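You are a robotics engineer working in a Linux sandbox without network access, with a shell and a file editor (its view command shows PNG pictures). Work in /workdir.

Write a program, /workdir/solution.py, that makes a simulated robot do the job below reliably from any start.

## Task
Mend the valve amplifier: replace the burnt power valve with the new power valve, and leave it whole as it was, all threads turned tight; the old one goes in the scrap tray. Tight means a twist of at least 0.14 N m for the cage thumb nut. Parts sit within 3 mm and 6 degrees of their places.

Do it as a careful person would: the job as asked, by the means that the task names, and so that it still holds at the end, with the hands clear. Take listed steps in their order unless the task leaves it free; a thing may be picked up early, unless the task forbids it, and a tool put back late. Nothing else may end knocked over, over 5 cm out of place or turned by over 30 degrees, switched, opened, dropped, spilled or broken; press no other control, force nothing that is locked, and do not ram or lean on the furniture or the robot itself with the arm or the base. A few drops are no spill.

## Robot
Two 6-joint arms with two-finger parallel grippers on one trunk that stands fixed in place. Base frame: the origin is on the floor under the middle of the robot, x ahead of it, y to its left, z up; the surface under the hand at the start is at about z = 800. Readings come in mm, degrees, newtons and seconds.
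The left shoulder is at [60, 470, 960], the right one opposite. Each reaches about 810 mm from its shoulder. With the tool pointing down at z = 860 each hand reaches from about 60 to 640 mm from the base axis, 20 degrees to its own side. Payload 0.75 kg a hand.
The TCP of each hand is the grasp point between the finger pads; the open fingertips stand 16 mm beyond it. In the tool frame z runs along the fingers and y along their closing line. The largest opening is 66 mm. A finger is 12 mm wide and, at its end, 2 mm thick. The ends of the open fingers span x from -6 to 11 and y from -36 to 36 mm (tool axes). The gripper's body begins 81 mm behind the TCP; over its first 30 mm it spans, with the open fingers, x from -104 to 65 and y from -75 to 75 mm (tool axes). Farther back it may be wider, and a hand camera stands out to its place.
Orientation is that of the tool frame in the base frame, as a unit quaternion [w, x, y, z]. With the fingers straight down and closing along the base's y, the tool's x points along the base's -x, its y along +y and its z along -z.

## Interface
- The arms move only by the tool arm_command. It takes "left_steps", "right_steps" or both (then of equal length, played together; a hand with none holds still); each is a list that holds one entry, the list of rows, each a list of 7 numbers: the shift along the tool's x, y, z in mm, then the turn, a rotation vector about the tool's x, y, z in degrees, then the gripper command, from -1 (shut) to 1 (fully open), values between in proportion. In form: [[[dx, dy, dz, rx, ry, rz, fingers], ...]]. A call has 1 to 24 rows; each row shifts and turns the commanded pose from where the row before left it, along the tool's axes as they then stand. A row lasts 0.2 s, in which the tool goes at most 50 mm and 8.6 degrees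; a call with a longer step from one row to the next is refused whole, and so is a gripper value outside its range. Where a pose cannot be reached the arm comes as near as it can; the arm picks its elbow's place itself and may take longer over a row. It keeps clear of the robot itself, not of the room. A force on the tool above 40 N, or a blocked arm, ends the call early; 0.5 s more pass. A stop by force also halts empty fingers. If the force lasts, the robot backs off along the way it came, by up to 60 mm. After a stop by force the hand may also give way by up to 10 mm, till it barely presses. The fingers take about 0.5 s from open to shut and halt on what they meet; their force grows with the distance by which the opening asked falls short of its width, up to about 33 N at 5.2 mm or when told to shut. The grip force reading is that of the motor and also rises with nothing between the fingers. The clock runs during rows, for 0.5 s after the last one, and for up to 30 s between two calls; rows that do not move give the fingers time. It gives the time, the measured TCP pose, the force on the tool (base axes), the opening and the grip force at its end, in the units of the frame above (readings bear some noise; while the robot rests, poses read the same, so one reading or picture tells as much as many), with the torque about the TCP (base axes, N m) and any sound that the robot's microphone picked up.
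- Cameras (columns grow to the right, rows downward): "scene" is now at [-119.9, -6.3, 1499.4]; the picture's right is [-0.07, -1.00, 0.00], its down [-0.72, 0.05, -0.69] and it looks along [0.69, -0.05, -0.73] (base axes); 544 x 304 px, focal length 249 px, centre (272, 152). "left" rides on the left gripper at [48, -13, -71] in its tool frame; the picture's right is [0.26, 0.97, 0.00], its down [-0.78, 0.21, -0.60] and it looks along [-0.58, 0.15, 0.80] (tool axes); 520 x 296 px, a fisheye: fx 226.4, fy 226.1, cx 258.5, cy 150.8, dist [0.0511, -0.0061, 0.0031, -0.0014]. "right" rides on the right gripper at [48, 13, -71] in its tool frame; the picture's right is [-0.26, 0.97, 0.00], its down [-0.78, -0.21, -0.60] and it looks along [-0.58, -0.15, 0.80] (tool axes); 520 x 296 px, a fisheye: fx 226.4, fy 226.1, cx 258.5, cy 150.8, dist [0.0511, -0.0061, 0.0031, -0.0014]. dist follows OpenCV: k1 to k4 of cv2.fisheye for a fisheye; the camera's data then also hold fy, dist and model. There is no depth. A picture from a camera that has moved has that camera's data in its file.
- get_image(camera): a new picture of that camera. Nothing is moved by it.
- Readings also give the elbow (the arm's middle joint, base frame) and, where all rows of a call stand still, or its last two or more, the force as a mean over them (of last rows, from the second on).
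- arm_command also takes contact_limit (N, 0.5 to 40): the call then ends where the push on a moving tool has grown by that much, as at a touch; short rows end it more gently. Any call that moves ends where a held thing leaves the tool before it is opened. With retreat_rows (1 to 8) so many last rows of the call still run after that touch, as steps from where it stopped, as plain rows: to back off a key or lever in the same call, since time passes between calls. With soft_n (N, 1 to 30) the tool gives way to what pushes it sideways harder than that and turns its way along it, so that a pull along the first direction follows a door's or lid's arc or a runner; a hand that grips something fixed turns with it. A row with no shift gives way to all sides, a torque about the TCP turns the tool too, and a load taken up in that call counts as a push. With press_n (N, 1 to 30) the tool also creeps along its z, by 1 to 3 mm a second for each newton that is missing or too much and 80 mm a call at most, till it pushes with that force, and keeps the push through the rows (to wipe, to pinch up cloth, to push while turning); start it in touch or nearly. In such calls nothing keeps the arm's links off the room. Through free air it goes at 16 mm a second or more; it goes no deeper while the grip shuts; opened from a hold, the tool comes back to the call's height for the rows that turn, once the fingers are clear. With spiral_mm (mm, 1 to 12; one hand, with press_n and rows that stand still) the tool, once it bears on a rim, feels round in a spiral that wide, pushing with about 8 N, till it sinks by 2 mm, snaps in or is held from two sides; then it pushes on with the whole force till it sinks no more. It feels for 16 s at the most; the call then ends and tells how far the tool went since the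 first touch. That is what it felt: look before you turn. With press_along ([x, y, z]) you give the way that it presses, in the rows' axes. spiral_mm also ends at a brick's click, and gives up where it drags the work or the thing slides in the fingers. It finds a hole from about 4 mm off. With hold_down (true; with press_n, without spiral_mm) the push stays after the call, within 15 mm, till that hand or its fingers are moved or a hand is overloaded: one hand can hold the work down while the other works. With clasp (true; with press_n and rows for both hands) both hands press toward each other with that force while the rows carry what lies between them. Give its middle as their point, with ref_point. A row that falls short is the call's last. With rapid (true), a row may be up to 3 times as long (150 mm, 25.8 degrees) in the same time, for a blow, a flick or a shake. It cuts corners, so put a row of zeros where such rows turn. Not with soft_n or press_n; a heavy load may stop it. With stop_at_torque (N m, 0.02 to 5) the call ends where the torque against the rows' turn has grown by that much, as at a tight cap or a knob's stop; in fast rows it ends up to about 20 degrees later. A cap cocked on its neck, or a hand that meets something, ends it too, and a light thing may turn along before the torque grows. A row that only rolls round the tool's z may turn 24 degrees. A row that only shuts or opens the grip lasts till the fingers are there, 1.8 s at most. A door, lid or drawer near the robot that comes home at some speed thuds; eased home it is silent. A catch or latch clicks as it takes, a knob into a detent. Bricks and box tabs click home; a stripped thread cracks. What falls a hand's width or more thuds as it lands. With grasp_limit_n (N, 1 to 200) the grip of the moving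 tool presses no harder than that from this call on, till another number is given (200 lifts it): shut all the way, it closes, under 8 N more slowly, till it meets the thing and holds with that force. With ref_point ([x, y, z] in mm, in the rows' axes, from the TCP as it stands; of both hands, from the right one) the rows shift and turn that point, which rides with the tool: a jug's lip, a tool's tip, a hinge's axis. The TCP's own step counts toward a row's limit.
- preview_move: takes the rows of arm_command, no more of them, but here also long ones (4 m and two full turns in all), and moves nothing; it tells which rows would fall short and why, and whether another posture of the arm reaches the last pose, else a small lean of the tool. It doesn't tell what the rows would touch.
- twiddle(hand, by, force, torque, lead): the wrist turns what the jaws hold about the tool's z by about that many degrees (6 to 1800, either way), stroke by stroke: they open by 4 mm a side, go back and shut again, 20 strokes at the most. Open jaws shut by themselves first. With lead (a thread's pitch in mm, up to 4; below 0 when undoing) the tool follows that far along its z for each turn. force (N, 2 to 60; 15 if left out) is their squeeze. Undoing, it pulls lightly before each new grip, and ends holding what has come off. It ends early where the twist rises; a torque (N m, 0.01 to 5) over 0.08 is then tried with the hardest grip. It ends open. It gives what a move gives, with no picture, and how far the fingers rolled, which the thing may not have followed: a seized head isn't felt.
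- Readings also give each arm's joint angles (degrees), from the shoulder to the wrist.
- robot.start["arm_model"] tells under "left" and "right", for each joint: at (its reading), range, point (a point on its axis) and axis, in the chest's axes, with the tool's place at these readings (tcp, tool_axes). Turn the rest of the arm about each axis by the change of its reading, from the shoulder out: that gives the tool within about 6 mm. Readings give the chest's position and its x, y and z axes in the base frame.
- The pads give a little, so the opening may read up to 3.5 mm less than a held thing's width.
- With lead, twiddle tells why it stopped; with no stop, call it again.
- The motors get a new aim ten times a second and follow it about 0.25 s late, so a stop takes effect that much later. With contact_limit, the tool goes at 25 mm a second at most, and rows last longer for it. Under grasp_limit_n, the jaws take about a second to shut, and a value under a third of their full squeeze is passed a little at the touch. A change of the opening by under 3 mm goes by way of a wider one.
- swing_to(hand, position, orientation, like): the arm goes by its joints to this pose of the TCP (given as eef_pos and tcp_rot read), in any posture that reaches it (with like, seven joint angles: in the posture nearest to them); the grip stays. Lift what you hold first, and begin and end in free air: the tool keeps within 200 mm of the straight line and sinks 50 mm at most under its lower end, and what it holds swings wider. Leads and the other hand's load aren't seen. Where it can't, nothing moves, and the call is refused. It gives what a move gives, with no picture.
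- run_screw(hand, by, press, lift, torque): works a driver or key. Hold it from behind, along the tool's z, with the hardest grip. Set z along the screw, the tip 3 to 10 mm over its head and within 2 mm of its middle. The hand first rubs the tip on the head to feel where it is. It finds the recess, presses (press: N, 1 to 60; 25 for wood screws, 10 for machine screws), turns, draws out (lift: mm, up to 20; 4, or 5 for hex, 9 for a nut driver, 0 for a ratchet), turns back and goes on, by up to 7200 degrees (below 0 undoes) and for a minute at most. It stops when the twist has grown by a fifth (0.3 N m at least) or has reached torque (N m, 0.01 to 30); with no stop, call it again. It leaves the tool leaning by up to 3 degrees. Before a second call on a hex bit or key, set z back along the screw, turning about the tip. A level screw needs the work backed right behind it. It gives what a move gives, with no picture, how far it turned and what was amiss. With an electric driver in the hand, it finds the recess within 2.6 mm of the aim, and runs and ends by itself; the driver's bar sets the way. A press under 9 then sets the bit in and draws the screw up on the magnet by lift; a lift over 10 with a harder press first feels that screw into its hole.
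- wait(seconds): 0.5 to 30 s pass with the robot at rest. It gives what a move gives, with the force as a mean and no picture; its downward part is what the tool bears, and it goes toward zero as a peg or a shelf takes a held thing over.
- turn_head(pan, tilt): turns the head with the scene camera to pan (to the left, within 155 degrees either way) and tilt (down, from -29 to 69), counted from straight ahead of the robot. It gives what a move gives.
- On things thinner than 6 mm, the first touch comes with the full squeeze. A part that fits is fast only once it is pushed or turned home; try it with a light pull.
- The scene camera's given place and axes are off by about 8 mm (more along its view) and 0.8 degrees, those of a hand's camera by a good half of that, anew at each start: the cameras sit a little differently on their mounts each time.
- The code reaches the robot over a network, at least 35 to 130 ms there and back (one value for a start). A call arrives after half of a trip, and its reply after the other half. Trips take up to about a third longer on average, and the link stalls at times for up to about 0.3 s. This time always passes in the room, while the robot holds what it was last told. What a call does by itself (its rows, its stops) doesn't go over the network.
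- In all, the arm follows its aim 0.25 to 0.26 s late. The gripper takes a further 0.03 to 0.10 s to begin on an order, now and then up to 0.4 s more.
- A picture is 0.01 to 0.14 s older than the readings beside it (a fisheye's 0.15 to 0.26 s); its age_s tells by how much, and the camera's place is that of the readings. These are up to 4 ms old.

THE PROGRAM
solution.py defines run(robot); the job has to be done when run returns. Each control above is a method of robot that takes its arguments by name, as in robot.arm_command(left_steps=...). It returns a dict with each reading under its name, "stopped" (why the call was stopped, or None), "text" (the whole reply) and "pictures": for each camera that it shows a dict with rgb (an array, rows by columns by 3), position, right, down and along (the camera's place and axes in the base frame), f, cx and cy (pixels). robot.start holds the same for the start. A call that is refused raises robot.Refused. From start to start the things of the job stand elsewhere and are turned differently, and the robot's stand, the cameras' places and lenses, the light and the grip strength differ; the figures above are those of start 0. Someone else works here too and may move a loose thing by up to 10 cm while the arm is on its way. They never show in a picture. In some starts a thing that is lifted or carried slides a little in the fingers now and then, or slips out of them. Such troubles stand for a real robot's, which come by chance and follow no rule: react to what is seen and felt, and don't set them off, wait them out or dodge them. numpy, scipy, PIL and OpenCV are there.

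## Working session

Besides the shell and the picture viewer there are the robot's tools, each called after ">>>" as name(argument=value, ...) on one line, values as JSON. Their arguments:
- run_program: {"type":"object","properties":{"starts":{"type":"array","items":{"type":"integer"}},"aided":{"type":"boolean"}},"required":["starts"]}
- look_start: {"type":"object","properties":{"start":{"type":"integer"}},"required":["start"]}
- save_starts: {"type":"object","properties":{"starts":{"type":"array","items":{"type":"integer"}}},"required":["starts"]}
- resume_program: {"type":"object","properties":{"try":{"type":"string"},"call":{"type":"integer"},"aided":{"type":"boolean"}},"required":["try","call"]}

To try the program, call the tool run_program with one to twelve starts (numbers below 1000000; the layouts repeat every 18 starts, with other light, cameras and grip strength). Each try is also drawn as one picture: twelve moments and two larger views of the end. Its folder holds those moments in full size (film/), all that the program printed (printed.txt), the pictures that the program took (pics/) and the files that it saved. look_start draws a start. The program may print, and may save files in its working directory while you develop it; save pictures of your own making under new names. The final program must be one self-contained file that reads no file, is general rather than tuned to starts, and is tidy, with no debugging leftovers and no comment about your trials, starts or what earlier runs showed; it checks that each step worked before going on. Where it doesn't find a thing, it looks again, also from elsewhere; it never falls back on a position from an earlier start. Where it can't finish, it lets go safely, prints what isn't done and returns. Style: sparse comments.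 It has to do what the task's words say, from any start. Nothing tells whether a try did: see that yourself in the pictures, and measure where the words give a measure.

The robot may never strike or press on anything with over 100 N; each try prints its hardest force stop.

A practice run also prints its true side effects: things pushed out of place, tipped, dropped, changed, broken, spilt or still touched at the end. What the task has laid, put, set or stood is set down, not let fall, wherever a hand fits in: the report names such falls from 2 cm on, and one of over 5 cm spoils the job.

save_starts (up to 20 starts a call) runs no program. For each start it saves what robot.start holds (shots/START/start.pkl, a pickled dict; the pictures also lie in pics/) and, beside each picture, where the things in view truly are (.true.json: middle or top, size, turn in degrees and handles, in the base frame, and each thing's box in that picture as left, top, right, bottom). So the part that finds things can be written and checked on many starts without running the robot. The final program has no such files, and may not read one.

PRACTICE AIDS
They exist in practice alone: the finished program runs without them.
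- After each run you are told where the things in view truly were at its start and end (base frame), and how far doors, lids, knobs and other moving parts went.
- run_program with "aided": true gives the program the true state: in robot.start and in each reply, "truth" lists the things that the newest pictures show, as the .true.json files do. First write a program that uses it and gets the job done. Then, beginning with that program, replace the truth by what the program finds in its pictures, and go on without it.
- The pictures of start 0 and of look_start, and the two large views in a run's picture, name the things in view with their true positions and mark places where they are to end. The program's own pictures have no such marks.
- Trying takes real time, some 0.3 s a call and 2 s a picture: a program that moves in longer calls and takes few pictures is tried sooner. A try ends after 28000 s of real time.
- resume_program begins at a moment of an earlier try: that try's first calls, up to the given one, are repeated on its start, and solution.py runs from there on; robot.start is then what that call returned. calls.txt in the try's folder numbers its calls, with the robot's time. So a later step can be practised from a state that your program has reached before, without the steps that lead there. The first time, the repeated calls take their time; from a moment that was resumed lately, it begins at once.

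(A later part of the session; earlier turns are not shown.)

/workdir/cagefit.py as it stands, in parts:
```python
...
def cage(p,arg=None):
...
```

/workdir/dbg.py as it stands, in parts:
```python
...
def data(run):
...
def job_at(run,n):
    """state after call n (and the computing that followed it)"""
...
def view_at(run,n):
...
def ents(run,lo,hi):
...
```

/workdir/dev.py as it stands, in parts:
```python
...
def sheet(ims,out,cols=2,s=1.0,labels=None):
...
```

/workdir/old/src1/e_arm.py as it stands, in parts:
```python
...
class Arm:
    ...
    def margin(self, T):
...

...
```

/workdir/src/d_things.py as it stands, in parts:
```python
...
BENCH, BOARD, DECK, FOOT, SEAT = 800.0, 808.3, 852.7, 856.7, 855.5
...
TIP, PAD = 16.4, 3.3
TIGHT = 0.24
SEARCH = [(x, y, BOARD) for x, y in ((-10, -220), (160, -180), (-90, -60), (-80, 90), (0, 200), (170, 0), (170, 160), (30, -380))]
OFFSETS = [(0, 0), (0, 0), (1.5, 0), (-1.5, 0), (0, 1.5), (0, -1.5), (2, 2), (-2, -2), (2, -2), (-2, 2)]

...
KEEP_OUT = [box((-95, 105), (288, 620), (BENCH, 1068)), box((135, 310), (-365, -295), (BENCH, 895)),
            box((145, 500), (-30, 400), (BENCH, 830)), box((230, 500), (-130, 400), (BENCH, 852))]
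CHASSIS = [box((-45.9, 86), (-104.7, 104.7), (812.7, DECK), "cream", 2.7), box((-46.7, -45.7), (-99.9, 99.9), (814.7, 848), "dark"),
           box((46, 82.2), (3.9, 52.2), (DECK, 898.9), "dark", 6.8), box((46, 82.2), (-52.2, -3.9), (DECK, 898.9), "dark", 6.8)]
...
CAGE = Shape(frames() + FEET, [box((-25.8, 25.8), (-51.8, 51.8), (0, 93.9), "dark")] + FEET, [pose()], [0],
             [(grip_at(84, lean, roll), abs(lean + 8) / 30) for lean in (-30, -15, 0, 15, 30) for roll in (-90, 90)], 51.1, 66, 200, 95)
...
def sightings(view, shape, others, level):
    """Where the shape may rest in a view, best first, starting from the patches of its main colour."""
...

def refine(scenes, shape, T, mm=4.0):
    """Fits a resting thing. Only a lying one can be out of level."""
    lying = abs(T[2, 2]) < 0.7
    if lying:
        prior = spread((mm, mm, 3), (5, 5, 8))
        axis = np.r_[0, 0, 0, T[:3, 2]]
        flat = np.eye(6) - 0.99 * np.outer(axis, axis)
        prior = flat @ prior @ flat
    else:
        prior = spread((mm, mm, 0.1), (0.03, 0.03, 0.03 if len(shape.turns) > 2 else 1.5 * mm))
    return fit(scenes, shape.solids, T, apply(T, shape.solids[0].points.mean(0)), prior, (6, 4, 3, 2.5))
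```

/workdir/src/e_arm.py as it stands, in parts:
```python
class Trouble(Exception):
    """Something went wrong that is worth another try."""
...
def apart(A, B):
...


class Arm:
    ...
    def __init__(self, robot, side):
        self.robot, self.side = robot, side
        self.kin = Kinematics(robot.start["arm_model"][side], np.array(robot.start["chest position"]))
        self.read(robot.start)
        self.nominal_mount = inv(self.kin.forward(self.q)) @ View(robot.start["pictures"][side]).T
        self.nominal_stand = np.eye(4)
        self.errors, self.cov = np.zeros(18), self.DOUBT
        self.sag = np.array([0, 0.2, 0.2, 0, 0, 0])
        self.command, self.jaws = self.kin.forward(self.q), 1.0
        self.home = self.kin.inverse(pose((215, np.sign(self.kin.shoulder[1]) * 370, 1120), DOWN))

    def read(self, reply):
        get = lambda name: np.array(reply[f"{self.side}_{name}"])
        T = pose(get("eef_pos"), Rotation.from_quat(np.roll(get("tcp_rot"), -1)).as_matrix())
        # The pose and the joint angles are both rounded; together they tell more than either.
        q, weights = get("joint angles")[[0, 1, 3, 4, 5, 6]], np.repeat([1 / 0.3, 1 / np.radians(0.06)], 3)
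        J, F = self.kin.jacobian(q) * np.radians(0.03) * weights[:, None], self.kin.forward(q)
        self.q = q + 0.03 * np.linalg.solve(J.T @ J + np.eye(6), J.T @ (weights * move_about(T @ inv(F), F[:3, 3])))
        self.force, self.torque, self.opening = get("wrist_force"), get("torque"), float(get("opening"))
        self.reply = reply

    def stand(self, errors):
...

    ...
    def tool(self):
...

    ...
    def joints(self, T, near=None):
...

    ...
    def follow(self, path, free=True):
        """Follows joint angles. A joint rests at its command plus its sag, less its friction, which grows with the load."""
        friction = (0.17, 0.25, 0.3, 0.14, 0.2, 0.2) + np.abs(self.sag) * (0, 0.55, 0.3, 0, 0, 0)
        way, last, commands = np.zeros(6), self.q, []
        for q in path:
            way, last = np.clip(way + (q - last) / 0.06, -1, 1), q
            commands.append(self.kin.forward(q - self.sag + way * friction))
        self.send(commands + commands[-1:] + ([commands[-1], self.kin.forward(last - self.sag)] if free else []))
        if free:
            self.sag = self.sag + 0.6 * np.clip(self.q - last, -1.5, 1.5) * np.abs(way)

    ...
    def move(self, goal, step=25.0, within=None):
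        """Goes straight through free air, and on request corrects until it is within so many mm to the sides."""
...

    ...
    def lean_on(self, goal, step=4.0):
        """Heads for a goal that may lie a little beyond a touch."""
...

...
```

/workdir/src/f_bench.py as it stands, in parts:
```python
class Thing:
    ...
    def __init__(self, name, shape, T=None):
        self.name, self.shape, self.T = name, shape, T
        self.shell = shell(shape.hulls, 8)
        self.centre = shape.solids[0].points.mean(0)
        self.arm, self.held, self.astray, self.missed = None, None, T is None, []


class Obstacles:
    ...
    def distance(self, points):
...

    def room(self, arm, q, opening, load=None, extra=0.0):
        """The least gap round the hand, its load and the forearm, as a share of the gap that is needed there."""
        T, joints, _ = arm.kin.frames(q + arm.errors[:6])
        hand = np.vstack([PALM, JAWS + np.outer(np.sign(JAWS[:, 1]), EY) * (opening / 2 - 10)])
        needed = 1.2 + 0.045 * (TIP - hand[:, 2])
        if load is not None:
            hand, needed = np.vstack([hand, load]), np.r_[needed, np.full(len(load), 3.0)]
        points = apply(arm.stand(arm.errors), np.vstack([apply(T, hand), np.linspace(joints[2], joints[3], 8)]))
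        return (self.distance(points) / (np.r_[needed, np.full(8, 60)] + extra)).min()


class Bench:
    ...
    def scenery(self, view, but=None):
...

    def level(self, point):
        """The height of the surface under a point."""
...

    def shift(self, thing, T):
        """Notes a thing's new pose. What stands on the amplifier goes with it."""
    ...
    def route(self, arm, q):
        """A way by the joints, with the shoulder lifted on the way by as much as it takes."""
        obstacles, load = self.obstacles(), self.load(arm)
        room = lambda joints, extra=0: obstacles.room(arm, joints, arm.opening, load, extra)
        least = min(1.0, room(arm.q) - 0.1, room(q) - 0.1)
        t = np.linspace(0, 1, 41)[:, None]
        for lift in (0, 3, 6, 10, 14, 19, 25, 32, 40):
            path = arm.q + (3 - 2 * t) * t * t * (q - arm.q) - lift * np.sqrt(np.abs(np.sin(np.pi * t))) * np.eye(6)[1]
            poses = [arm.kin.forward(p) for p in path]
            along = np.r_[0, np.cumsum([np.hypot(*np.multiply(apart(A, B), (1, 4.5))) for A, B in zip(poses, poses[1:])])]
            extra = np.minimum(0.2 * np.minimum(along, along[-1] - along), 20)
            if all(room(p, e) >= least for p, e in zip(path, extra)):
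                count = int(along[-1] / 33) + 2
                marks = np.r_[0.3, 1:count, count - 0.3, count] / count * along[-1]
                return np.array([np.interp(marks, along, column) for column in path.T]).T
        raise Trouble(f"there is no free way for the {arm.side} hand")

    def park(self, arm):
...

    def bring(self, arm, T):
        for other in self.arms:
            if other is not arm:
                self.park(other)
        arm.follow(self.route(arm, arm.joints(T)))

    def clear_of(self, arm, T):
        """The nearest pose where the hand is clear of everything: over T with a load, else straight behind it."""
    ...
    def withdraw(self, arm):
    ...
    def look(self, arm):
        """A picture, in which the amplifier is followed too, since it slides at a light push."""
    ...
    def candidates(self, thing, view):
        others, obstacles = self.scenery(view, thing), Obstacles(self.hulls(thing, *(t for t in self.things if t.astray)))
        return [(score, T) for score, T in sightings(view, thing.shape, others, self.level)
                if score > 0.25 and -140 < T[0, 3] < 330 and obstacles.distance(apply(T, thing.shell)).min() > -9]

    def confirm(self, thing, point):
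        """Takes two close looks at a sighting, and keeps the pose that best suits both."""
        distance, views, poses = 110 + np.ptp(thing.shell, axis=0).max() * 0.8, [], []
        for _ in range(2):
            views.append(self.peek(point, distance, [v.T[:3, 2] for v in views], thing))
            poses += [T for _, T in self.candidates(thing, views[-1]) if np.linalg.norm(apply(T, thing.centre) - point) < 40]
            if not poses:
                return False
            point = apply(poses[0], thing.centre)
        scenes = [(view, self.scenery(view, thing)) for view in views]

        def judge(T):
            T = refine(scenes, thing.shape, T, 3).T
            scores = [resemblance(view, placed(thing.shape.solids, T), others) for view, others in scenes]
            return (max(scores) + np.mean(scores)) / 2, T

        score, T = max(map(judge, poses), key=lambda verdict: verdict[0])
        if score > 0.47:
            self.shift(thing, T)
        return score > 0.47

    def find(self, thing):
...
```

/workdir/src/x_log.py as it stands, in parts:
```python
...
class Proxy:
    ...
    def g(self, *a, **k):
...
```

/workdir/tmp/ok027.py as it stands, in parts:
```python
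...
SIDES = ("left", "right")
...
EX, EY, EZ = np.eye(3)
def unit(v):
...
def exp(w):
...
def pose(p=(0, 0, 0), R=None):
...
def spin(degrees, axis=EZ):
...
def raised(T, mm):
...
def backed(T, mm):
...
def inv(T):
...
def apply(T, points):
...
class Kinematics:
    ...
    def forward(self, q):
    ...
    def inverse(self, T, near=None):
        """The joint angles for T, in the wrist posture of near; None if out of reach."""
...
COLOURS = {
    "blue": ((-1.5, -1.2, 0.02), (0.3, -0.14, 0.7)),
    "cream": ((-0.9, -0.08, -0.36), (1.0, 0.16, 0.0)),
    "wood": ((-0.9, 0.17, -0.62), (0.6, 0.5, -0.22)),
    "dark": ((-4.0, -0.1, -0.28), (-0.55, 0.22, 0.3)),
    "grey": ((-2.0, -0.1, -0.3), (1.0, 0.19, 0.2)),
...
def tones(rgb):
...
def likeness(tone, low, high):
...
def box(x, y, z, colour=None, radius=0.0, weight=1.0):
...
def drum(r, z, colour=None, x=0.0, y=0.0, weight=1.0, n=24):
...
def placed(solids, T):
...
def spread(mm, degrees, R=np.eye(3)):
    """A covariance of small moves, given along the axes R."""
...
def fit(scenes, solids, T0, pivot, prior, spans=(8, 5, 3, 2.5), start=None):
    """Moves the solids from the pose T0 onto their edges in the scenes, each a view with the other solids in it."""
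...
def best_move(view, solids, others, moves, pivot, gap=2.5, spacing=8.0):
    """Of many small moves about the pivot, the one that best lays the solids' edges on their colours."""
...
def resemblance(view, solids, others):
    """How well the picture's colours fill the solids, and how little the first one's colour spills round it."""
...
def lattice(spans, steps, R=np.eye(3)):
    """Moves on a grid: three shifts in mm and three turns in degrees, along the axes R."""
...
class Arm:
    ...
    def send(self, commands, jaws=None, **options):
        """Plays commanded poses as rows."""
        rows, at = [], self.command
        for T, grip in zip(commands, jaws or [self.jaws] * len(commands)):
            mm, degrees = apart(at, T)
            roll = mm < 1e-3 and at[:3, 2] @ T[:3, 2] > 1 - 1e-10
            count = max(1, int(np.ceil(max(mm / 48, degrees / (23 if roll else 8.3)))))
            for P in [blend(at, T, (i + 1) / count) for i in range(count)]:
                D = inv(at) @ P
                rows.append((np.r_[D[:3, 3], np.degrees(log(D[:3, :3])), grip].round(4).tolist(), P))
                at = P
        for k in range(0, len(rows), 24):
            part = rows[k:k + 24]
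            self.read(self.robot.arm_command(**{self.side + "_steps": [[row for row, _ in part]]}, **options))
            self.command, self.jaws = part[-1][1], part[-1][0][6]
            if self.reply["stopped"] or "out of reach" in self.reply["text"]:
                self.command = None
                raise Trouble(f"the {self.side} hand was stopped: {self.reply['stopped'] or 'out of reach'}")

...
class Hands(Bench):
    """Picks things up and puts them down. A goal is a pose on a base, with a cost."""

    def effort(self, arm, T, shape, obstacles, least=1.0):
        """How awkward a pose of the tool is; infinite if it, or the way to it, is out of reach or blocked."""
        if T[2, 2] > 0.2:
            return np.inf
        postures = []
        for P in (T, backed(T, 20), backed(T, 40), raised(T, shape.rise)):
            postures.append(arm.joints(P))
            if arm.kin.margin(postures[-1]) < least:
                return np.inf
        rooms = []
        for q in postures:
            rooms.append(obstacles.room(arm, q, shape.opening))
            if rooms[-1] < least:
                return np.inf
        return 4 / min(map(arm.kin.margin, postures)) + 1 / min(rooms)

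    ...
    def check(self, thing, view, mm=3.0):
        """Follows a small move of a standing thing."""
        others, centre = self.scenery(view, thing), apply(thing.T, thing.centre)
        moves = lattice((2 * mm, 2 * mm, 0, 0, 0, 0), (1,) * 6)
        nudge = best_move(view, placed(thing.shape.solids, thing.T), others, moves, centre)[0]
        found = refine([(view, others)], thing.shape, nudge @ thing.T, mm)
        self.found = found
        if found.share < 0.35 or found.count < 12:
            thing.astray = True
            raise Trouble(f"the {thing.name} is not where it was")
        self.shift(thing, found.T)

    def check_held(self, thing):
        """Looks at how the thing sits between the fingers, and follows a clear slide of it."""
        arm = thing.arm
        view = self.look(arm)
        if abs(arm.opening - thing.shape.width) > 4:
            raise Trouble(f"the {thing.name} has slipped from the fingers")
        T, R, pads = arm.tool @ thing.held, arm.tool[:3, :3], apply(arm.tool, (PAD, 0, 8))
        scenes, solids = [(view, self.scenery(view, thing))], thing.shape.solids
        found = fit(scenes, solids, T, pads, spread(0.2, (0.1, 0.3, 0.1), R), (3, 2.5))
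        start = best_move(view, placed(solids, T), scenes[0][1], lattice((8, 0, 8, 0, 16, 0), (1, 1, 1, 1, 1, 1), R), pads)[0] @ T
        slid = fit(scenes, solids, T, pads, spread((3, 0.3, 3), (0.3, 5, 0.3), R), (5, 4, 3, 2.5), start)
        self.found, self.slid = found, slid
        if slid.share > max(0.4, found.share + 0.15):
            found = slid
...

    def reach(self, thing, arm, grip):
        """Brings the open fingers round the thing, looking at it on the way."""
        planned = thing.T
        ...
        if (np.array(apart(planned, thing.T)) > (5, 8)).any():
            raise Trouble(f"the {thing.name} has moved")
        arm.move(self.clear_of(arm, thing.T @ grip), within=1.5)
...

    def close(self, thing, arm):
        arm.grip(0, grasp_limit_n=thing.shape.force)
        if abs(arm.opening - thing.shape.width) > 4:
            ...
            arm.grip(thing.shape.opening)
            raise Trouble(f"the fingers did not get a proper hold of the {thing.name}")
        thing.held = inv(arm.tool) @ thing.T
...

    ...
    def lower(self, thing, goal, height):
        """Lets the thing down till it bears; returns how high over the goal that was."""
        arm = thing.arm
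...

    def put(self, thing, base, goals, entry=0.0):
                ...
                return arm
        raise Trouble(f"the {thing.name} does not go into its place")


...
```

```bash
cd /workdir && tail -22 runs/027_start6/notes.txt | sed 's/  */ /g' | cut -c1-200; cat > t.py <<'E'
from dbg import *
run='027_start6'
for e in ents(run,618,642):
    if e['name']=='get_image': continue
    j=job_at(run,e['n']); a=[a for a in j.arms if a.out][0]; s=a.side
    T=inv(j.amp.T)@a.tool
    print(e['n'],len(e['kw'][s+'_steps'][0]),T[:3,3],np.degrees(np.arctan2(T[1,0],T[0,0])).round(1),T[:3,2],e['r'][s+'_wrist_force'],e['r'][s+'_torque'],e['r'][s+'_opening'],e['r'][s+'_grip_force'])
E
python3 t.py
```

```text
 [564] put(thumb nut amplifier 0.00) -> left T=T[ -1.25 87.05 861.1 ]/[ -0. -0. -90.3]
 [565] look left 78 0.95 tool [ -1.67 87.93 879.92] amp T[-1.68 -0.87 0. ]/[ 0. 0. -0.2]
 [568] centre_on(thumb nut left 88.00 4.40) -> 5.27 T=T[ -1.25 87.25 861.97]/[ -0. -0. -90.2]
 [574] look left 84 0.99 tool [ -1.3 87.13 884.67] amp T[-1.55 -0.8 0. ]/[ 0. 0. -0.1]
 [577] centre_on(thumb nut left 88.00 4.55) -> 4.65 T=T[ -1.22 87.37 861.35]/[ -0. -0. -90.1]
 [583] look left 83 0.99 tool [ -1.28 87.99 883.46] amp T[-1.59 -0.81 0. ]/[ 0. 0. -0.1]
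 [584] centre_on(thumb nut left 88.00 3.93) -> 3.99 T=T[ -1.37 87.29 860.69]/[ -0. -0. -90.1]
 [590] look left 83 0.99 tool [ -1.44 88.2 882.94] amp T[-1.62 -0.75 0. ]/[ 0. 0. -0.1]
 [591] centre_on(thumb nut left 88.00 3.27) -> 3.05 T=T[ -1.43 87.37 859.75]/[ -0. -0. -90.1]
 [597] look left 81 0.98 tool [ -1.94 88.25 881.96] amp T[-1.62 -0.71 0. ]/[ 0. 0. -0.1]
 [601] centre_on(thumb nut left 88.00 2.33) -> 2.36 T=T[ -1.42 87.38 859.06]/[ -0. -0. -90.1]
 [607] look left 82 0.96 tool [ -1.4 86.62 881.72] amp T[-1.49 -0.63 0. ]/[ 0. 0. -0.1]
 [609] centre_on(thumb nut left 88.00 1.64) -> 1.81 T=T[ -1.17 87.48 858.51]/[ -0. -0. -90.1]
 [615] look left 87 0.99 tool [ -0.88 86.12 881.08] amp T[-1.52 -0.61 0. ]/[ 0. 0. -0.1]
 [616] centre_on(thumb nut left 88.00 1.09) -> 1.03 T=T[ -1.39 87.48 857.73]/[ 0. -0. -90.1]
 [622] look left 83 0.97 tool [ -1.48 86.55 880.03] amp T[-1.54 -0.68 0. ]/[ 0. 0. -0.1]
 [623] centre_on(thumb nut left 88.00 0.31) -> 0.52 T=T[ -1.43 87.36 857.22]/[ 0. 0. -90.1]
 [628] tighten(left) -> True
 [629] look left 82 0.96 tool [ -2.09 86.81 879.49] amp T[-1.74 -0.68 0. ]/[ 0. 0. -0.]
 [640] centre_on(thumb nut left 88.00 0) -> 0.48 T=T[ -1.79 87.34 857.18]/[ 0. -0. -90.]
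 [643] recover() -> None
calls 644 cpu 52.771080674 clock 1445.1
618 24 [ -0.13  87.58 879.3 ] 89.2 [ 0. -0. -1.] [-0.2, 0.3, 0.1] [0.01, 0.06, -0.01] 26.5 0.1
619 24 [  0.36  86.91 879.62] 89.2 [ 0.   -0.01 -1.  ] [0.7, -0.9, 0.2] [0.07, 0.04, -0.03] 27.3 0.1
620 24 [ -0.08  87.63 879.81] 81.4 [ 0. -0. -1.] [-1.3, 1.4, -0.3] [-0.05, -0.03, 0.03] 27.3 0.1
621 5 [ -0.11  87.16 880.03] 89.8 [ 0. -0. -1.] [-1.6, 0.8, -0.5] [-0.09, 0.0, -0.01] 27.3 0.1
623 6 [ -0.02  87.49 879.11] 90.1 [ 0. -0. -1.] [0.5, 0.4, -0.4] [-0.01, -0.1, 0.02] 27.3 0.0
624 2 [ -0.1   86.75 879.23] 104.9 [ 0.   -0.01 -1.  ] [-0.1, 1.7, 2.9] [-0.27, -0.05, -0.17] 27.3 0.9
625 2 [ -0.18  87.2  879.2 ] 104.9 [ 0. -0. -1.] [-1.0, 1.8, -2.2] [-0.38, -0.36, -0.24] 20.7 33.1
626 2 [ -0.33  88.2  879.33] 96.7 [-0. -0. -1.] [-0.9, 1.5, -0.6] [0.04, -0.05, 0.16] 20.7 33.5
627 2 [ -0.1   87.89 879.56] 95.8 [-0. -0. -1.] [-0.2, -0.5, -0.4] [0.06, -0.04, 0.01] 26.9 0.1
628 2 [ -0.63  87.48 879.49] 90.2 [ 0. -0. -1.] [-0.3, -0.4, -0.1] [0.0, 0.05, -0.02] 26.9 0.0
630 6 [  0.5   87.38 879.53] 89.9 [ 0. -0. -1.] [0.7, -0.1, 0.1] [-0.04, 0.0, -0.02] 26.9 0.1
631 4 [ -0.87  88.94 878.38] 89.9 [-0.  0. -1.] [-1.5, 2.1, 0.1] [-0.09, -0.03, 0.05] 26.9 0.1
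632 4 [  0.4   87.05 879.8 ] 90.1 [ 0. -0. -1.] [-0.5, 2.2, -1.2] [-0.04, -0.09, -0.02] 26.9 0.1
633 4 [  0.01  86.87 879.62] 89.9 [ 0. -0. -1.] [1.1, -1.5, 1.0] [0.02, 0.03, -0.03] 26.9 0.1
634 4 [ -0.71  88.23 878.21] 89.8 [-0.  0. -1.] [0.0, 0.2, -1.1] [-0.04, -0.07, -0.04] 26.9 0.1
635 4 [  0.93  87.04 880.25] 89.8 [ 0. -0. -1.] [1.0, -0.6, 0.0] [0.02, -0.02, -0.01] 26.9 0.1
636 4 [ -1.77  89.87 877.07] 90.1 [-0.    0.01 -1.  ] [-0.4, 0.6, -1.0] [-0.05, -0.06, 0.0] 26.9 0.0
637 4 [  0.78  87.55 879.14] 90.0 [ 0. -0. -1.] [0.0, 0.6, -0.1] [-0.03, -0.01, 0.04] 26.9 0.1
638 4 [ -1.16  88.66 878.27] 90.0 [-0.  0. -1.] [-1.9, 2.0, 0.1] [0.02, -0.03, -0.03] 26.9 0.0
639 4 [  1.3   86.79 880.02] 89.9 [ 0. -0. -1.] [0.2, 0.7, 0.0] [0.01, 0.02, 0.01] 26.9 0.1
640 4 [ -1.14  88.41 878.44] 89.9 [-0.  0. -1.] [-0.4, 1.4, -0.3] [0.01, 0.0, -0.02] 26.9 0.1
641 9 [ -0.87  87.73 916.7 ] 89.8 [-0.    0.01 -1.  ] [0.9, 0.1, -1.2] [0.07, 0.0, 0.0] 26.9 0.0Traceback (most recent call last):
  File "/workdir/t.py", line 7, in <module>
    print(e['n'],len(e['kw'][s+'_steps'][0]),T[:3,3],np.degrees(np.arctan2(T[1,0],T[0,0])).round(1),T[:3,2],e['r'][s+'_wrist_force'],e['r'][s+'_torque'],e['r'][s+'_opening'],e['r'][s+'_grip_force'])
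                     ~~~~~~~^^^^^^^^^^^^
KeyError: 'left_steps'
```

```bash
cd /workdir && cat > t.py <<'E'
from dbg import *
import re
R=[]
for s in (0,1,2,3,6,7):
    run='027_start%d'%s; D,S=data(run); j=job_at(run,1); rows=[]
    for e in ents(run,60,999):
        if e['name']!='arm_command': continue
        side=[k for k in e['kw'] if k.endswith('_steps')][0][:-6]; st=np.array(e['kw'][side+'_steps'][0]); k=j.arms[SIDES.index(side)].kin
        if len(st)<4 or len(st)==24 or 'grasp_limit_n' in e['kw']: continue
        a,b=pickle.loads(S[e['n']-1])[side],pickle.loads(S[e['n']])[side]
        if b['command'] is None or np.allclose(a['sag'],b['sag']) or np.abs(st[-3:-1,:6]).max()>0: continue
        C=b['command']; P=C@inv(pose(st[-1,:3],exp(np.radians(st[-1,3:6]))))
        qc,qp=k.inverse(C,b['q']),k.inverse(P,b['q'])
        last=qc+a['sag']; push=qp-qc
        rows.append(np.r_[s,e['n'],len(st),side=='left',last-a['q'],push,b['q']-last,a['sag'],np.linalg.norm((k.forward(b['q'])-k.forward(last))[:3,3])])
    rows=np.array(rows); R.append(rows)
    for left in (1,0):
      for name,m in (('small',rows[:,2]==4),('long',rows[:,2]>4)):
        r=rows[m&(rows[:,3]==left)]
        if len(r)<6: continue
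        ok=np.abs(r[:,4:10])>0.07
        print(s,left,name,len(r),'overshoot',np.array([np.median((r[:,16+i]*np.sign(r[:,10+i]))[ok[:,i]]) for i in range(6)]),'rms',np.sqrt((r[:,16:22]**2).mean(0)),'mm',np.median(r[:,-1]).round(2))
pickle.dump(R,open('tmp/R.pkl','wb'))
E
python3 t.py 2>/dev/null
```

```text
0 1 small 32 overshoot [ 0.03 -0.13  0.08  0.03  0.03  0.01] rms [0.07 0.14 0.15 0.11 0.12 0.15] mm 1.18
0 1 long 37 overshoot [ 0.07 -0.12  0.1  -0.   -0.04  0.01] rms [0.07 0.25 0.21 0.08 0.18 0.18] mm 1.15
0 0 small 100 overshoot [-0.01 -0.11  0.02  0.03  0.05  0.13] rms [0.05 0.22 0.22 0.19 0.23 0.27] mm 1.48
0 0 long 71 overshoot [ 0.01 -0.1   0.02 -0.06 -0.03  0.06] rms [0.06 0.25 0.3  0.17 0.24 0.22] mm 1.88
1 1 small 100 overshoot [ 0.01 -0.12 -0.05  0.03  0.06  0.08] rms [0.07 0.11 0.17 0.19 0.18 0.17] mm 1.08
1 1 long 121 overshoot [ 0.02 -0.06 -0.07 -0.01  0.01  0.09] rms [0.13 0.33 0.23 0.24 0.21 0.24] mm 1.56
2 1 small 25 overshoot [-0.01  0.02 -0.02  0.05  0.09 -0.  ] rms [0.08 0.21 0.23 0.09 0.18 0.14] mm 1.02
2 1 long 34 overshoot [ 0.    0.08  0.    0.05 -0.01  0.06] rms [0.06 0.16 0.21 0.09 0.18 0.14] mm 0.97
2 0 small 66 overshoot [-0.05 -0.06  0.04  0.03  0.05  0.08] rms [0.06 0.14 0.2  0.13 0.23 0.18] mm 1.19
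2 0 long 78 overshoot [-0.01  0.02  0.05 -0.01  0.06  0.06] rms [0.1  0.23 0.28 0.15 0.21 0.2 ] mm 1.68
3 1 small 73 overshoot [ 0.02 -0.    0.02  0.09  0.09  0.02] rms [0.05 0.22 0.16 0.14 0.21 0.15] mm 1.09
3 1 long 108 overshoot [ 0.02 -0.01 -0.03  0.01  0.03  0.04] rms [0.06 0.27 0.27 0.13 0.22 0.18] mm 1.24
3 0 small 8 overshoot [-0.07 -0.11  0.1   0.2   0.07  0.2 ] rms [0.03 0.24 0.11 0.23 0.14 0.25] mm 1.15
3 0 long 18 overshoot [ 0.03 -0.1  -0.1  -0.09 -0.14  0.06] rms [0.08 0.23 0.23 0.25 0.22 0.24] mm 1.79
6 1 small 31 overshoot [ 0.03 -0.02  0.09  0.04  0.09  0.06] rms [0.07 0.07 0.15 0.09 0.14 0.17] mm 1.0
6 1 long 37 overshoot [ 0.08 -0.02  0.1  -0.01  0.06 -0.04] rms [0.1  0.17 0.15 0.08 0.18 0.15] mm 1.16
6 0 small 86 overshoot [ 0.   -0.13  0.01  0.08  0.01  0.1 ] rms [0.05 0.29 0.24 0.17 0.24 0.19] mm 1.26
6 0 long 77 overshoot [-0.01 -0.04 -0.01  0.01  0.05 -0.  ] rms [0.06 0.28 0.33 0.22 0.25 0.24] mm 1.48
7 1 small 22 overshoot [-0.05 -0.1   0.03  0.12  0.1   0.05] rms [0.05 0.12 0.15 0.1  0.13 0.12] mm 0.84
7 1 long 41 overshoot [-0.06  0.   -0.03  0.03  0.02  0.08] rms [0.08 0.24 0.15 0.09 0.18 0.19] mm 0.98
7 0 small 94 overshoot [ 0.01 -0.09  0.16  0.02  0.09  0.02] rms [0.08 0.18 0.29 0.19 0.22 0.27] mm 1.43
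7 0 long 69 overshoot [ 0.03 -0.11  0.07 -0.02  0.03 -0.05] rms [0.1  0.35 0.37 0.18 0.28 0.23] mm 1.92
```

```bash
cd /workdir && cat > t.py <<'E'
from dbg import *
ims=[];lab=[]
for run,ns in (('027_start1',(284,286,386,389,261,423)),('027_start3',(291,395,257))):
    for n in ns:
        j=job_at(run,n); v=view_at(run,n)
        d=np.linalg.norm(apply(j.cage.T,(0,0,70))-v.T[:3,3]); k=int(9*v.f[0]/d/2)*2+1
        o=cv2.morphologyEx(v.rgb,cv2.MORPH_OPEN,cv2.getStructuringElement(cv2.MORPH_ELLIPSE,(k,k)))
        t=likeness(tones(cv2.GaussianBlur(o,(0,0),.7))-v.cast,*np.float32(COLOURS['dark']))
        ims+=[(255*(v.rgb/255)**.7).astype(np.uint8),(255*(o/255)**.7).astype(np.uint8),(255*t).astype(np.uint8)];lab+=[n,k,'']
sheet(ims,'a.png',6,0.6,lab)
E
python3 t.py
```

```text
(no output)
```

View /workdir/tmp/a.png

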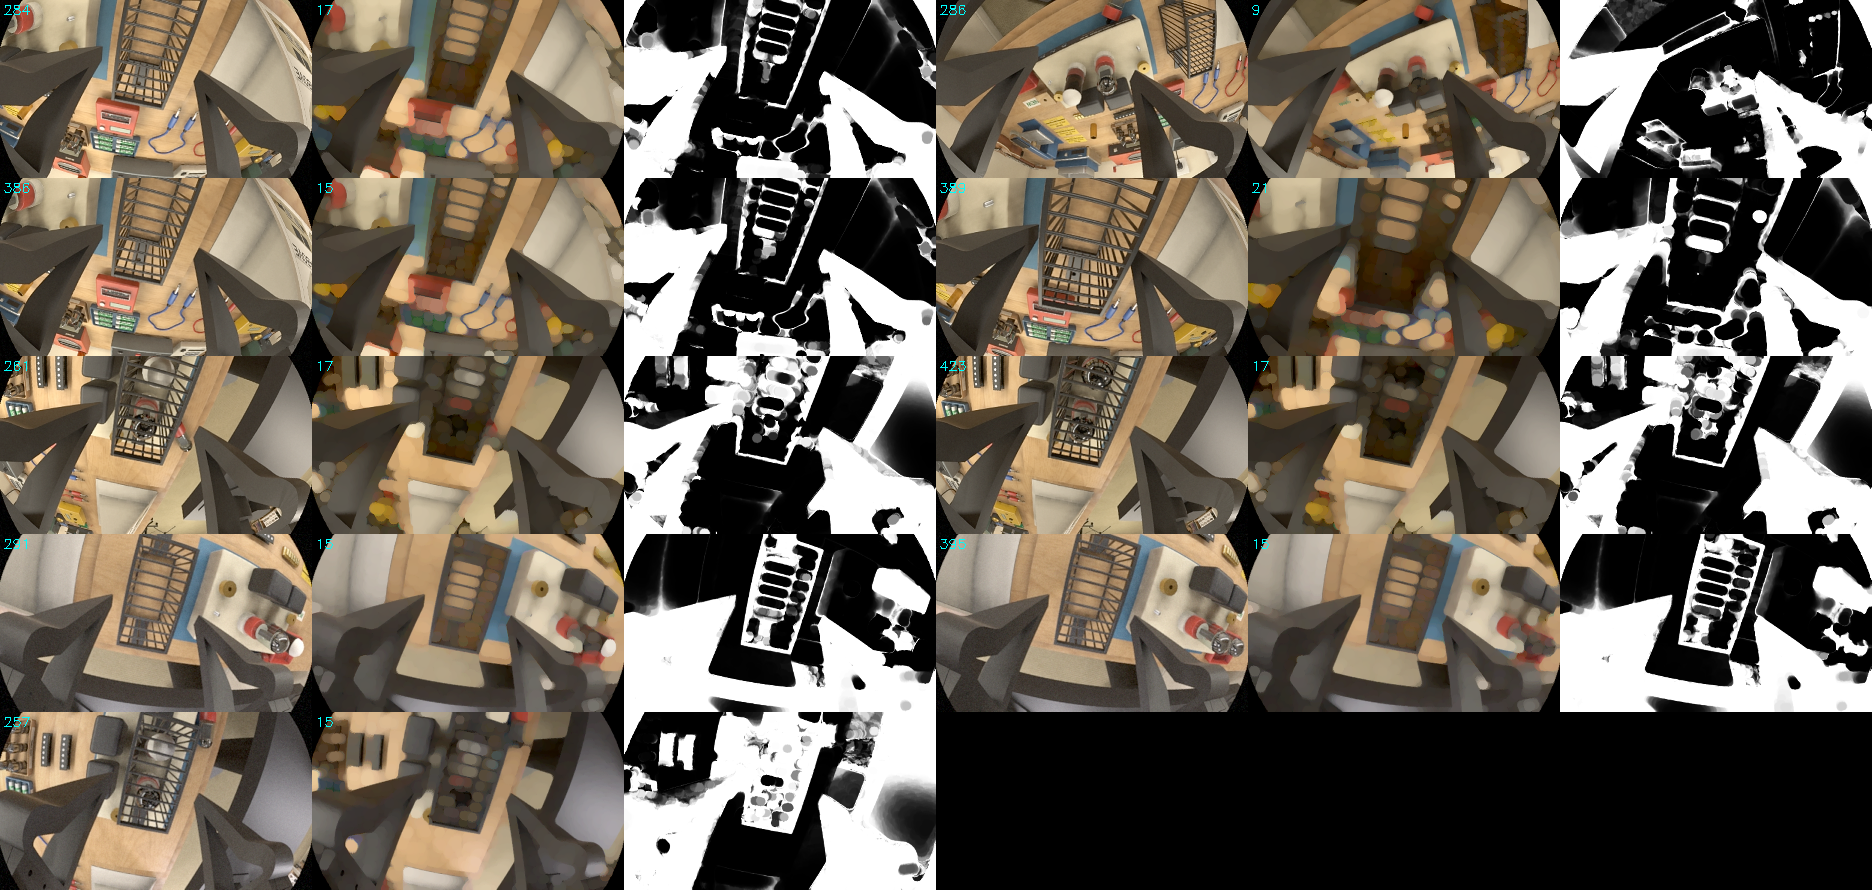

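```bash
cd /workdir && cp -r src tmp/src_027 && python3 - <<'E'
import re
def sub(path,a,b,count=1):
    s=open(path).read(); assert a in s,(path,a); open(path,'w').write(s.replace(a,b,count))
d='src/d_things.py'
sub(d,"TIGHT = 0.24\n","")
sub(d,"OFFSETS = [(0, 0), (0, 0), (1.5, 0), (-1.5, 0), (0, 1.5), (0, -1.5), (2, 2), (-2, -2), (2, -2), (-2, 2)]",
      "OFFSETS = [(0, 0), (0, 0), (1.7, 0), (-1.7, 0), (0, 1.5), (0, -1.5), (3.4, 0), (-3.4, 0), (2, 2), (-2, -2), (2, -2), (-2, 2)]")
sub(d,"CHASSIS = [","""# The robot's own platform and the arms' bases, in the base frame.
BODY = [box((-300, 184), (-620, 620), (700, 843))] + [drum(r, (800, z), None, 60, y, n=8) for r, z in ((115, 915), (75, 1000)) for y in (-470, 470)]
CHASSIS = [""")
sub(d,"box((145, 500), (-30, 400), (BENCH, 830)),","box((145, 500), (-30, 400), (BENCH, 830)), box((162, 188), (-142, -68), (BENCH, 813)),\n           ")
sub(d,'''def refine(scenes, shape, T, mm=4.0):
    """Fits a resting thing. Only a lying one can be out of level."""
    lying = abs(T[2, 2]) < 0.7
    if lying:
        prior = spread((mm, mm, 3), (5, 5, 8))
''','''def refine(scenes, shape, T, mm=4.0, height=3.0):
    """Fits a resting thing. Only a lying one can be out of level."""
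    if abs(T[2, 2]) < 0.7:
        prior = spread((mm, mm, height), (1.6 * height, 1.6 * height, 2 * mm))
''')
e='src/e_arm.py'
sub(e,"friction = (0.17, 0.25, 0.3, 0.14, 0.2, 0.2)","friction = (0.16, 0.3, 0.27, 0.11, 0.15, 0.14)")
sub(e,"self.sag + 0.6 * np.clip","self.sag + (0.6 if len(path) > 1 else 0.4) * np.clip")
sub(e,"        self.read(robot.start)\n","        self.heard = \"\"\n        self.read(robot.start)\n")
sub(e,"        self.reply = reply\n","        self.reply, self.heard = reply, self.heard + str(reply.get(\"heard\") or \"\")\n")
f='src/f_bench.py'
sub(f,"self.arm, self.held, self.astray, self.missed = None, None, T is None, []","self.arm, self.held, self.astray = None, None, T is None\n        self.home, self.scenes, self.missed = T, [], []")
sub(f,'''        points = apply(arm.stand(arm.errors), np.vstack([apply(T, hand), np.linspace(joints[2], joints[3], 8)]))
        return (self.distance(points) / (np.r_[needed, np.full(8, 60)] + extra)).min()
''','''        points, needed = np.vstack([apply(T, hand), np.linspace(joints[2], joints[3], 8)]), np.r_[needed, np.full(8, 60)]
        to_room = self.distance(apply(arm.stand(arm.errors), points)) / (needed + extra)
        return min(to_room.min(), (OWN_BODY.distance(points[:len(hand)]) / (8 + extra / 2)).min())


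OWN_BODY = Obstacles(BODY)
''')
sub(f,'''        t = np.linspace(0, 1, 41)[:, None]
        for lift in (0, 3, 6, 10, 14, 19, 25, 32, 40):
            path = arm.q + (3 - 2 * t) * t * t * (q - arm.q) - lift * np.sqrt(np.abs(np.sin(np.pi * t))) * np.eye(6)[1]
            poses = [arm.kin.forward(p) for p in path]
            along = np.r_[0, np.cumsum([np.hypot(*np.multiply(apart(A, B), (1, 4.5))) for A, B in zip(poses, poses[1:])])]
            extra = np.minimum(0.2 * np.minimum(along, along[-1] - along), 20)
            if all(room(p, e) >= least for p, e in zip(path, extra)):
                count = int(along[-1] / 33) + 2
                marks = np.r_[0.3, 1:count, count - 0.3, count] / count * along[-1]
                return np.array([np.interp(marks, along, column) for column in path.T]).T
        raise Trouble(f"there is no free way for the {arm.side} hand")
''','''        t, ways = (1 - np.cos(np.linspace(0, np.pi, 45)[:, None])) / 2, []
        for lift in (0, 3, 6, 10, 14, 19, 25, 32, 40):
            path = arm.q + (3 - 2 * t) * t * t * (q - arm.q) - lift * np.sqrt(np.abs(np.sin(np.pi * t))) * np.eye(6)[1]
            poses = [arm.kin.forward(p) for p in path]
            along = np.r_[0, np.cumsum([np.hypot(*np.multiply(apart(A, B), (1, 4.5))) for A, B in zip(poses, poses[1:])])]
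            extra = np.minimum(0.2 * np.minimum(along, along[-1] - along), 20)
            if path[:, 1].min() > arm.kin.low[1] + 2:
                ways.append((min(map(room, path, extra)), path, along))
                if ways[-1][0] >= least:
                    break
        gap, path, along = max(ways, key=lambda way: way[0])
        if gap < least - 0.45:
            raise Trouble(f"there is no free way for the {arm.side} hand")
        count = int(along[-1] / 33) + 2
        marks = np.r_[0.3, 1:count, count - 0.3, count] / count * along[-1]
        return np.array([np.interp(marks, along, column) for column in path.T]).T
''')
sub(f,'''        return [(score, T) for score, T in sightings(view, thing.shape, others, self.level)
                if score > 0.25 and -140 < T[0, 3] < 330 and obstacles.distance(apply(T, thing.shell)).min() > -9]
''','''        found = [(score, T) for score, T in sightings(view, thing.shape, others, self.level)
                 if -140 < T[0, 3] < 330 and obstacles.distance(apply(T, thing.shell)).min() > -9]
        for rise in () if thing.home is None else (0, 5, 10):
            T = raised(self.amp.T @ thing.home, rise)
            T = fit([(view, others)], thing.shape.solids, T, T[:3, 3], spread((1, 1, 3), 0.03), (6, 4, 3, 2.5)).T
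            found.append((resemblance(view, placed(thing.shape.solids, T), others), T))
        return sorted((sighting for sighting in found if sighting[0] > 0.25), key=lambda sighting: -sighting[0])
''')
sub(f,'''            self.shift(thing, T)
        return score > 0.47''','''            self.shift(thing, T)
            thing.scenes = scenes
        return score > 0.47''')
E
cat > src/g_hands.py <<'E'


class Hands(Bench):
    """Picks things up and puts them down. A goal is a pose on a base, with a cost."""

    def effort(self, arm, T, shape, obstacles, least=1.0, near=None):
        """How awkward a pose of the tool is; infinite if it, or the way to it, is out of reach or blocked."""
        if T[2, 2] > 0.2:
            return np.inf
        postures = []
        for P in (T, backed(T, 20), backed(T, 40), raised(T, shape.rise)):
            postures.append(arm.joints(P, postures[0] if postures else None))
            if arm.kin.margin(postures[-1]) < least:
                return np.inf
        rooms = []
        for q in postures:
            rooms.append(obstacles.room(arm, q, shape.opening))
            if rooms[-1] < least:
                return np.inf
        way = 0 if near is None else np.abs(postures[0] - near).max() / 500
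        return 4 / min(map(arm.kin.margin, postures)) + 1 / min(rooms) + way

    def best_goal(self, thing, arm, grip, base, goals, obstacles, least, near):
        best = np.inf, None
        for T, cost in sorted(goals, key=lambda goal: goal[1]):
            if cost + 0.3 < best[0]:
                cost += self.effort(arm, base @ T @ grip, thing.shape, obstacles, least, near)
                if cost < best[0]:
                    best = cost, T
        return best

    def plan(self, thing, base, goals, least=1.0):
        """The arm, the grip and the thing's turn that best suit both taking it and giving it to one of the goals."""
        shape, obstacles, best, lowest = thing.shape, self.obstacles(thing), None, np.inf
        for (grip, cost), arm in itertools.product(sorted(shape.grips, key=lambda g: g[1]), self.arms):
            cost += 0.2 * (not arm.out)
            if cost + 0.8 > lowest:
                continue
            takes = [thing.T @ spin(turn) @ grip for turn in shape.turns]
            costs = [cost + self.effort(arm, T, shape, obstacles, least) + sum(apart(T, other)[1] < 25 for other in thing.missed) for T in takes]
            take = takes[int(np.argmin(costs))]
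            if min(costs) < lowest:
                total = min(costs) + self.best_goal(thing, arm, grip, base.T, goals, obstacles, least, arm.joints(take))[0]
                if total < lowest:
                    best, lowest = (arm, grip, take @ inv(grip)), total
        return best

    def check(self, thing, view, mm=3.0):
        """Follows a small move of a resting thing; after a larger one it is astray."""
        shape, others, centre = thing.shape, self.scenery(view, thing), apply(thing.T, thing.centre)
        scenes = thing.scenes[-2:] + [(view, others)]
        T = refine(scenes, shape, thing.T, 0.4 if self.is_home(thing) else mm, 0.4).T
        found = fit(scenes[-1:], shape.solids, T, centre, spread(0.03, 0.01), (2.5,))
        round_about = len(shape.turns) > 2 and T[2, 2] > 0.7
        moves = lattice((18, 18, 0, 0, 0, 0 if round_about else 12), (1.5, 1.5, 1, 1, 1, 3))
        moved = refine(scenes[-1:], shape, best_move(view, placed(shape.solids, thing.T), others, moves, centre)[0] @ thing.T, 2, 0.4)
        self.found, self.slid = found, moved
        if moved.share > found.share + 0.15:
            found, scenes = moved, scenes[-1:]
        alike = shape is CAGE or resemblance(view, placed(shape.solids, found.T), others) > 0.15
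        if found.share < 0.3 or found.count < 10 or not alike or np.linalg.norm(apply(found.T, thing.centre) - centre) > 8:
            thing.astray = True
            raise Trouble(f"the {thing.name} is not where it was")
        thing.T, thing.scenes = found.T, scenes

    def is_home(self, thing):
        return thing.home is not None and apart(self.amp.T @ thing.home, thing.T)[0] < 2.5

    def check_held(self, thing):
        """Looks at how the thing sits between the fingers, and follows a clear slide of it."""
        arm = thing.arm
        view = self.look(arm)
        if abs(arm.opening - thing.shape.width) > 4:
            raise Trouble(f"the {thing.name} has slipped from the fingers")
        T, R, pads = arm.tool @ thing.held, arm.tool[:3, :3], apply(arm.tool, (PAD, 0, 8))
        scenes, solids = [(view, self.scenery(view, thing))], thing.shape.solids
        found = fit(scenes, solids, T, pads, spread(0.2, (0.1, 0.3, 0.1), R), (3, 2.5))
        start = best_move(view, placed(solids, T), scenes[0][1], lattice((8, 0, 8, 0, 16, 0), (1, 1, 1, 1, 1, 1), R), pads)[0] @ T
        slid = fit(scenes, solids, T, pads, spread((3, 0.3, 3), (0.3, 5, 0.3), R), (5, 4, 3, 2.5), start)
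        self.found, self.slid = found, slid
        if slid.share > max(0.4, found.share + 0.15):
            found = slid
        if found.share > 0.35:
            thing.held = inv(arm.tool) @ found.T
        return view

    def reach(self, thing, arm, grip):
        """Brings the open fingers round the thing, looking at it on the way."""
        planned = thing.T
        self.bring(arm, self.clear_of(arm, thing.T @ grip), thing.shape.opening)
        self.check(thing, self.look(arm))
        if (np.array(apart(planned, thing.T)) > (5, 8)).any():
            raise Trouble(f"the {thing.name} has moved")
        arm.move(self.clear_of(arm, thing.T @ grip), within=1.5)
        arm.move(backed(thing.T @ grip, 6), 8, 1.2)
        self.check(thing, self.look(arm), 1.5)
        arm.move(thing.T @ grip, 8, 0.7)

    def close(self, thing, arm):
        arm.grip(0, grasp_limit_n=thing.shape.force)
        if abs(arm.opening - thing.shape.width) > 4:
            thing.missed.append(arm.tool)
            arm.grip(thing.shape.opening)
            raise Trouble(f"the fingers did not get a proper hold of the {thing.name}")
        thing.held = inv(arm.tool) @ thing.T
        thing.held[1, 3] -= apply(thing.held, EZ * (inv(thing.held)[2, 3]))[1]
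        thing.T, thing.arm, thing.scenes, thing.missed = None, arm, [], []

    def pick(self, thing, plan):
        arm, grip, thing.T = plan
        self.reach(thing, arm, grip)
        self.close(thing, arm)
        start = arm.tool
        for height in (12, 18, 24, 30):
            arm.lean_on(raised(start, height), 3)
            if arm.tool[2, 3] > start[2, 3] + 3:
                return self.withdraw(arm)
        arm.lean_on(start)
        self.release(thing, start @ thing.held)
        raise Trouble(f"the {thing.name} does not come free")

    def release(self, thing, T):
        arm, thing.T, thing.arm = thing.arm, T, None
        arm.grip(thing.shape.opening)
        return arm

    def lower(self, thing, goal, height):
        """Lets the thing down till it bears; returns how high over the goal that was."""
        arm = thing.arm
        for h in np.arange(height - 4, -8, -2.0):
            arm.lean_on(raised(goal, h) @ inv(thing.held))
            left = (arm.tool @ thing.held)[2, 3] - goal[2, 3]
            if arm.force[2] > 5.5 and left > h + 0.5:
                break
        return left

    def goes_in(self, thing, goal, entry):
        """Lowers a thing onto its studs or into its socket. A valve is home only once it has snapped."""
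        arm = thing.arm
        arm.heard = ""
        left = self.lower(thing, goal, entry + 4)
        if thing.shape is CAGE:
            return left < 2.5
        for depth in (5, 9, 13, 17):
            if left < 7 and "snap" not in arm.heard and arm.force[2] < 18:
                arm.lean_on(raised(goal, -depth) @ inv(thing.held))
        return "snap" in arm.heard

    def put(self, thing, base, goals, entry=0.0):
        """Sets the held thing down, or so many mm deep into its place; where it catches, tries a little to the side."""
        arm, obstacles = thing.arm, self.obstacles()
        self.check_held(thing)
        for lift in (0,) if entry else (0, 4, 8):
            goal = self.best_goal(thing, arm, inv(thing.held), pose(EZ * lift) @ base.T, goals, obstacles, 0.4, arm.q)[1]
            if goal is not None:
                break
        else:
            return None
        self.bring(arm, self.clear_of(arm, raised(base.T @ goal, lift) @ inv(thing.held)))
        view = self.check_held(thing)
        if base not in (self.board, self.amp):
            self.check(base, view)
        across = unit(arm.tool[:3, 1] * (1, 1, 0))
        for x, y in OFFSETS if entry else OFFSETS[:1]:
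            aim = lambda height: pose(x * np.cross(across, EZ) + y * across + height * EZ) @ base.T @ goal
            arm.move(aim(entry + lift + 6) @ inv(thing.held), 8, 1.0)
            self.check_held(thing)
            arm.move(aim(entry + lift + 4) @ inv(thing.held), 4, 0.5 if entry else 1.0)
            if self.goes_in(thing, aim(0), entry) if entry else self.lower(thing, aim(0), lift + 4) < lift + 9:
                return self.release(thing, base.T @ goal)
        raise Trouble(f"the {thing.name} does not go into its place")
E
python3 - <<'E'
def sub(path,a,b,count=1):
    s=open(path).read(); assert a in s,(path,a); open(path,'w').write(s.replace(a,b,count))
f='/workdir/src/f_bench.py'
sub(f,'''    def bring(self, arm, T):
        for other in self.arms:
            if other is not arm:
                self.park(other)
''','''    def bring(self, arm, T, opening=None):
        for other in self.arms:
            if other is not arm:
                self.park(other)
        if opening and abs(opening - arm.opening) > 1.5:
            arm.grip(opening)
''')
E
```

```text
(no output)
```

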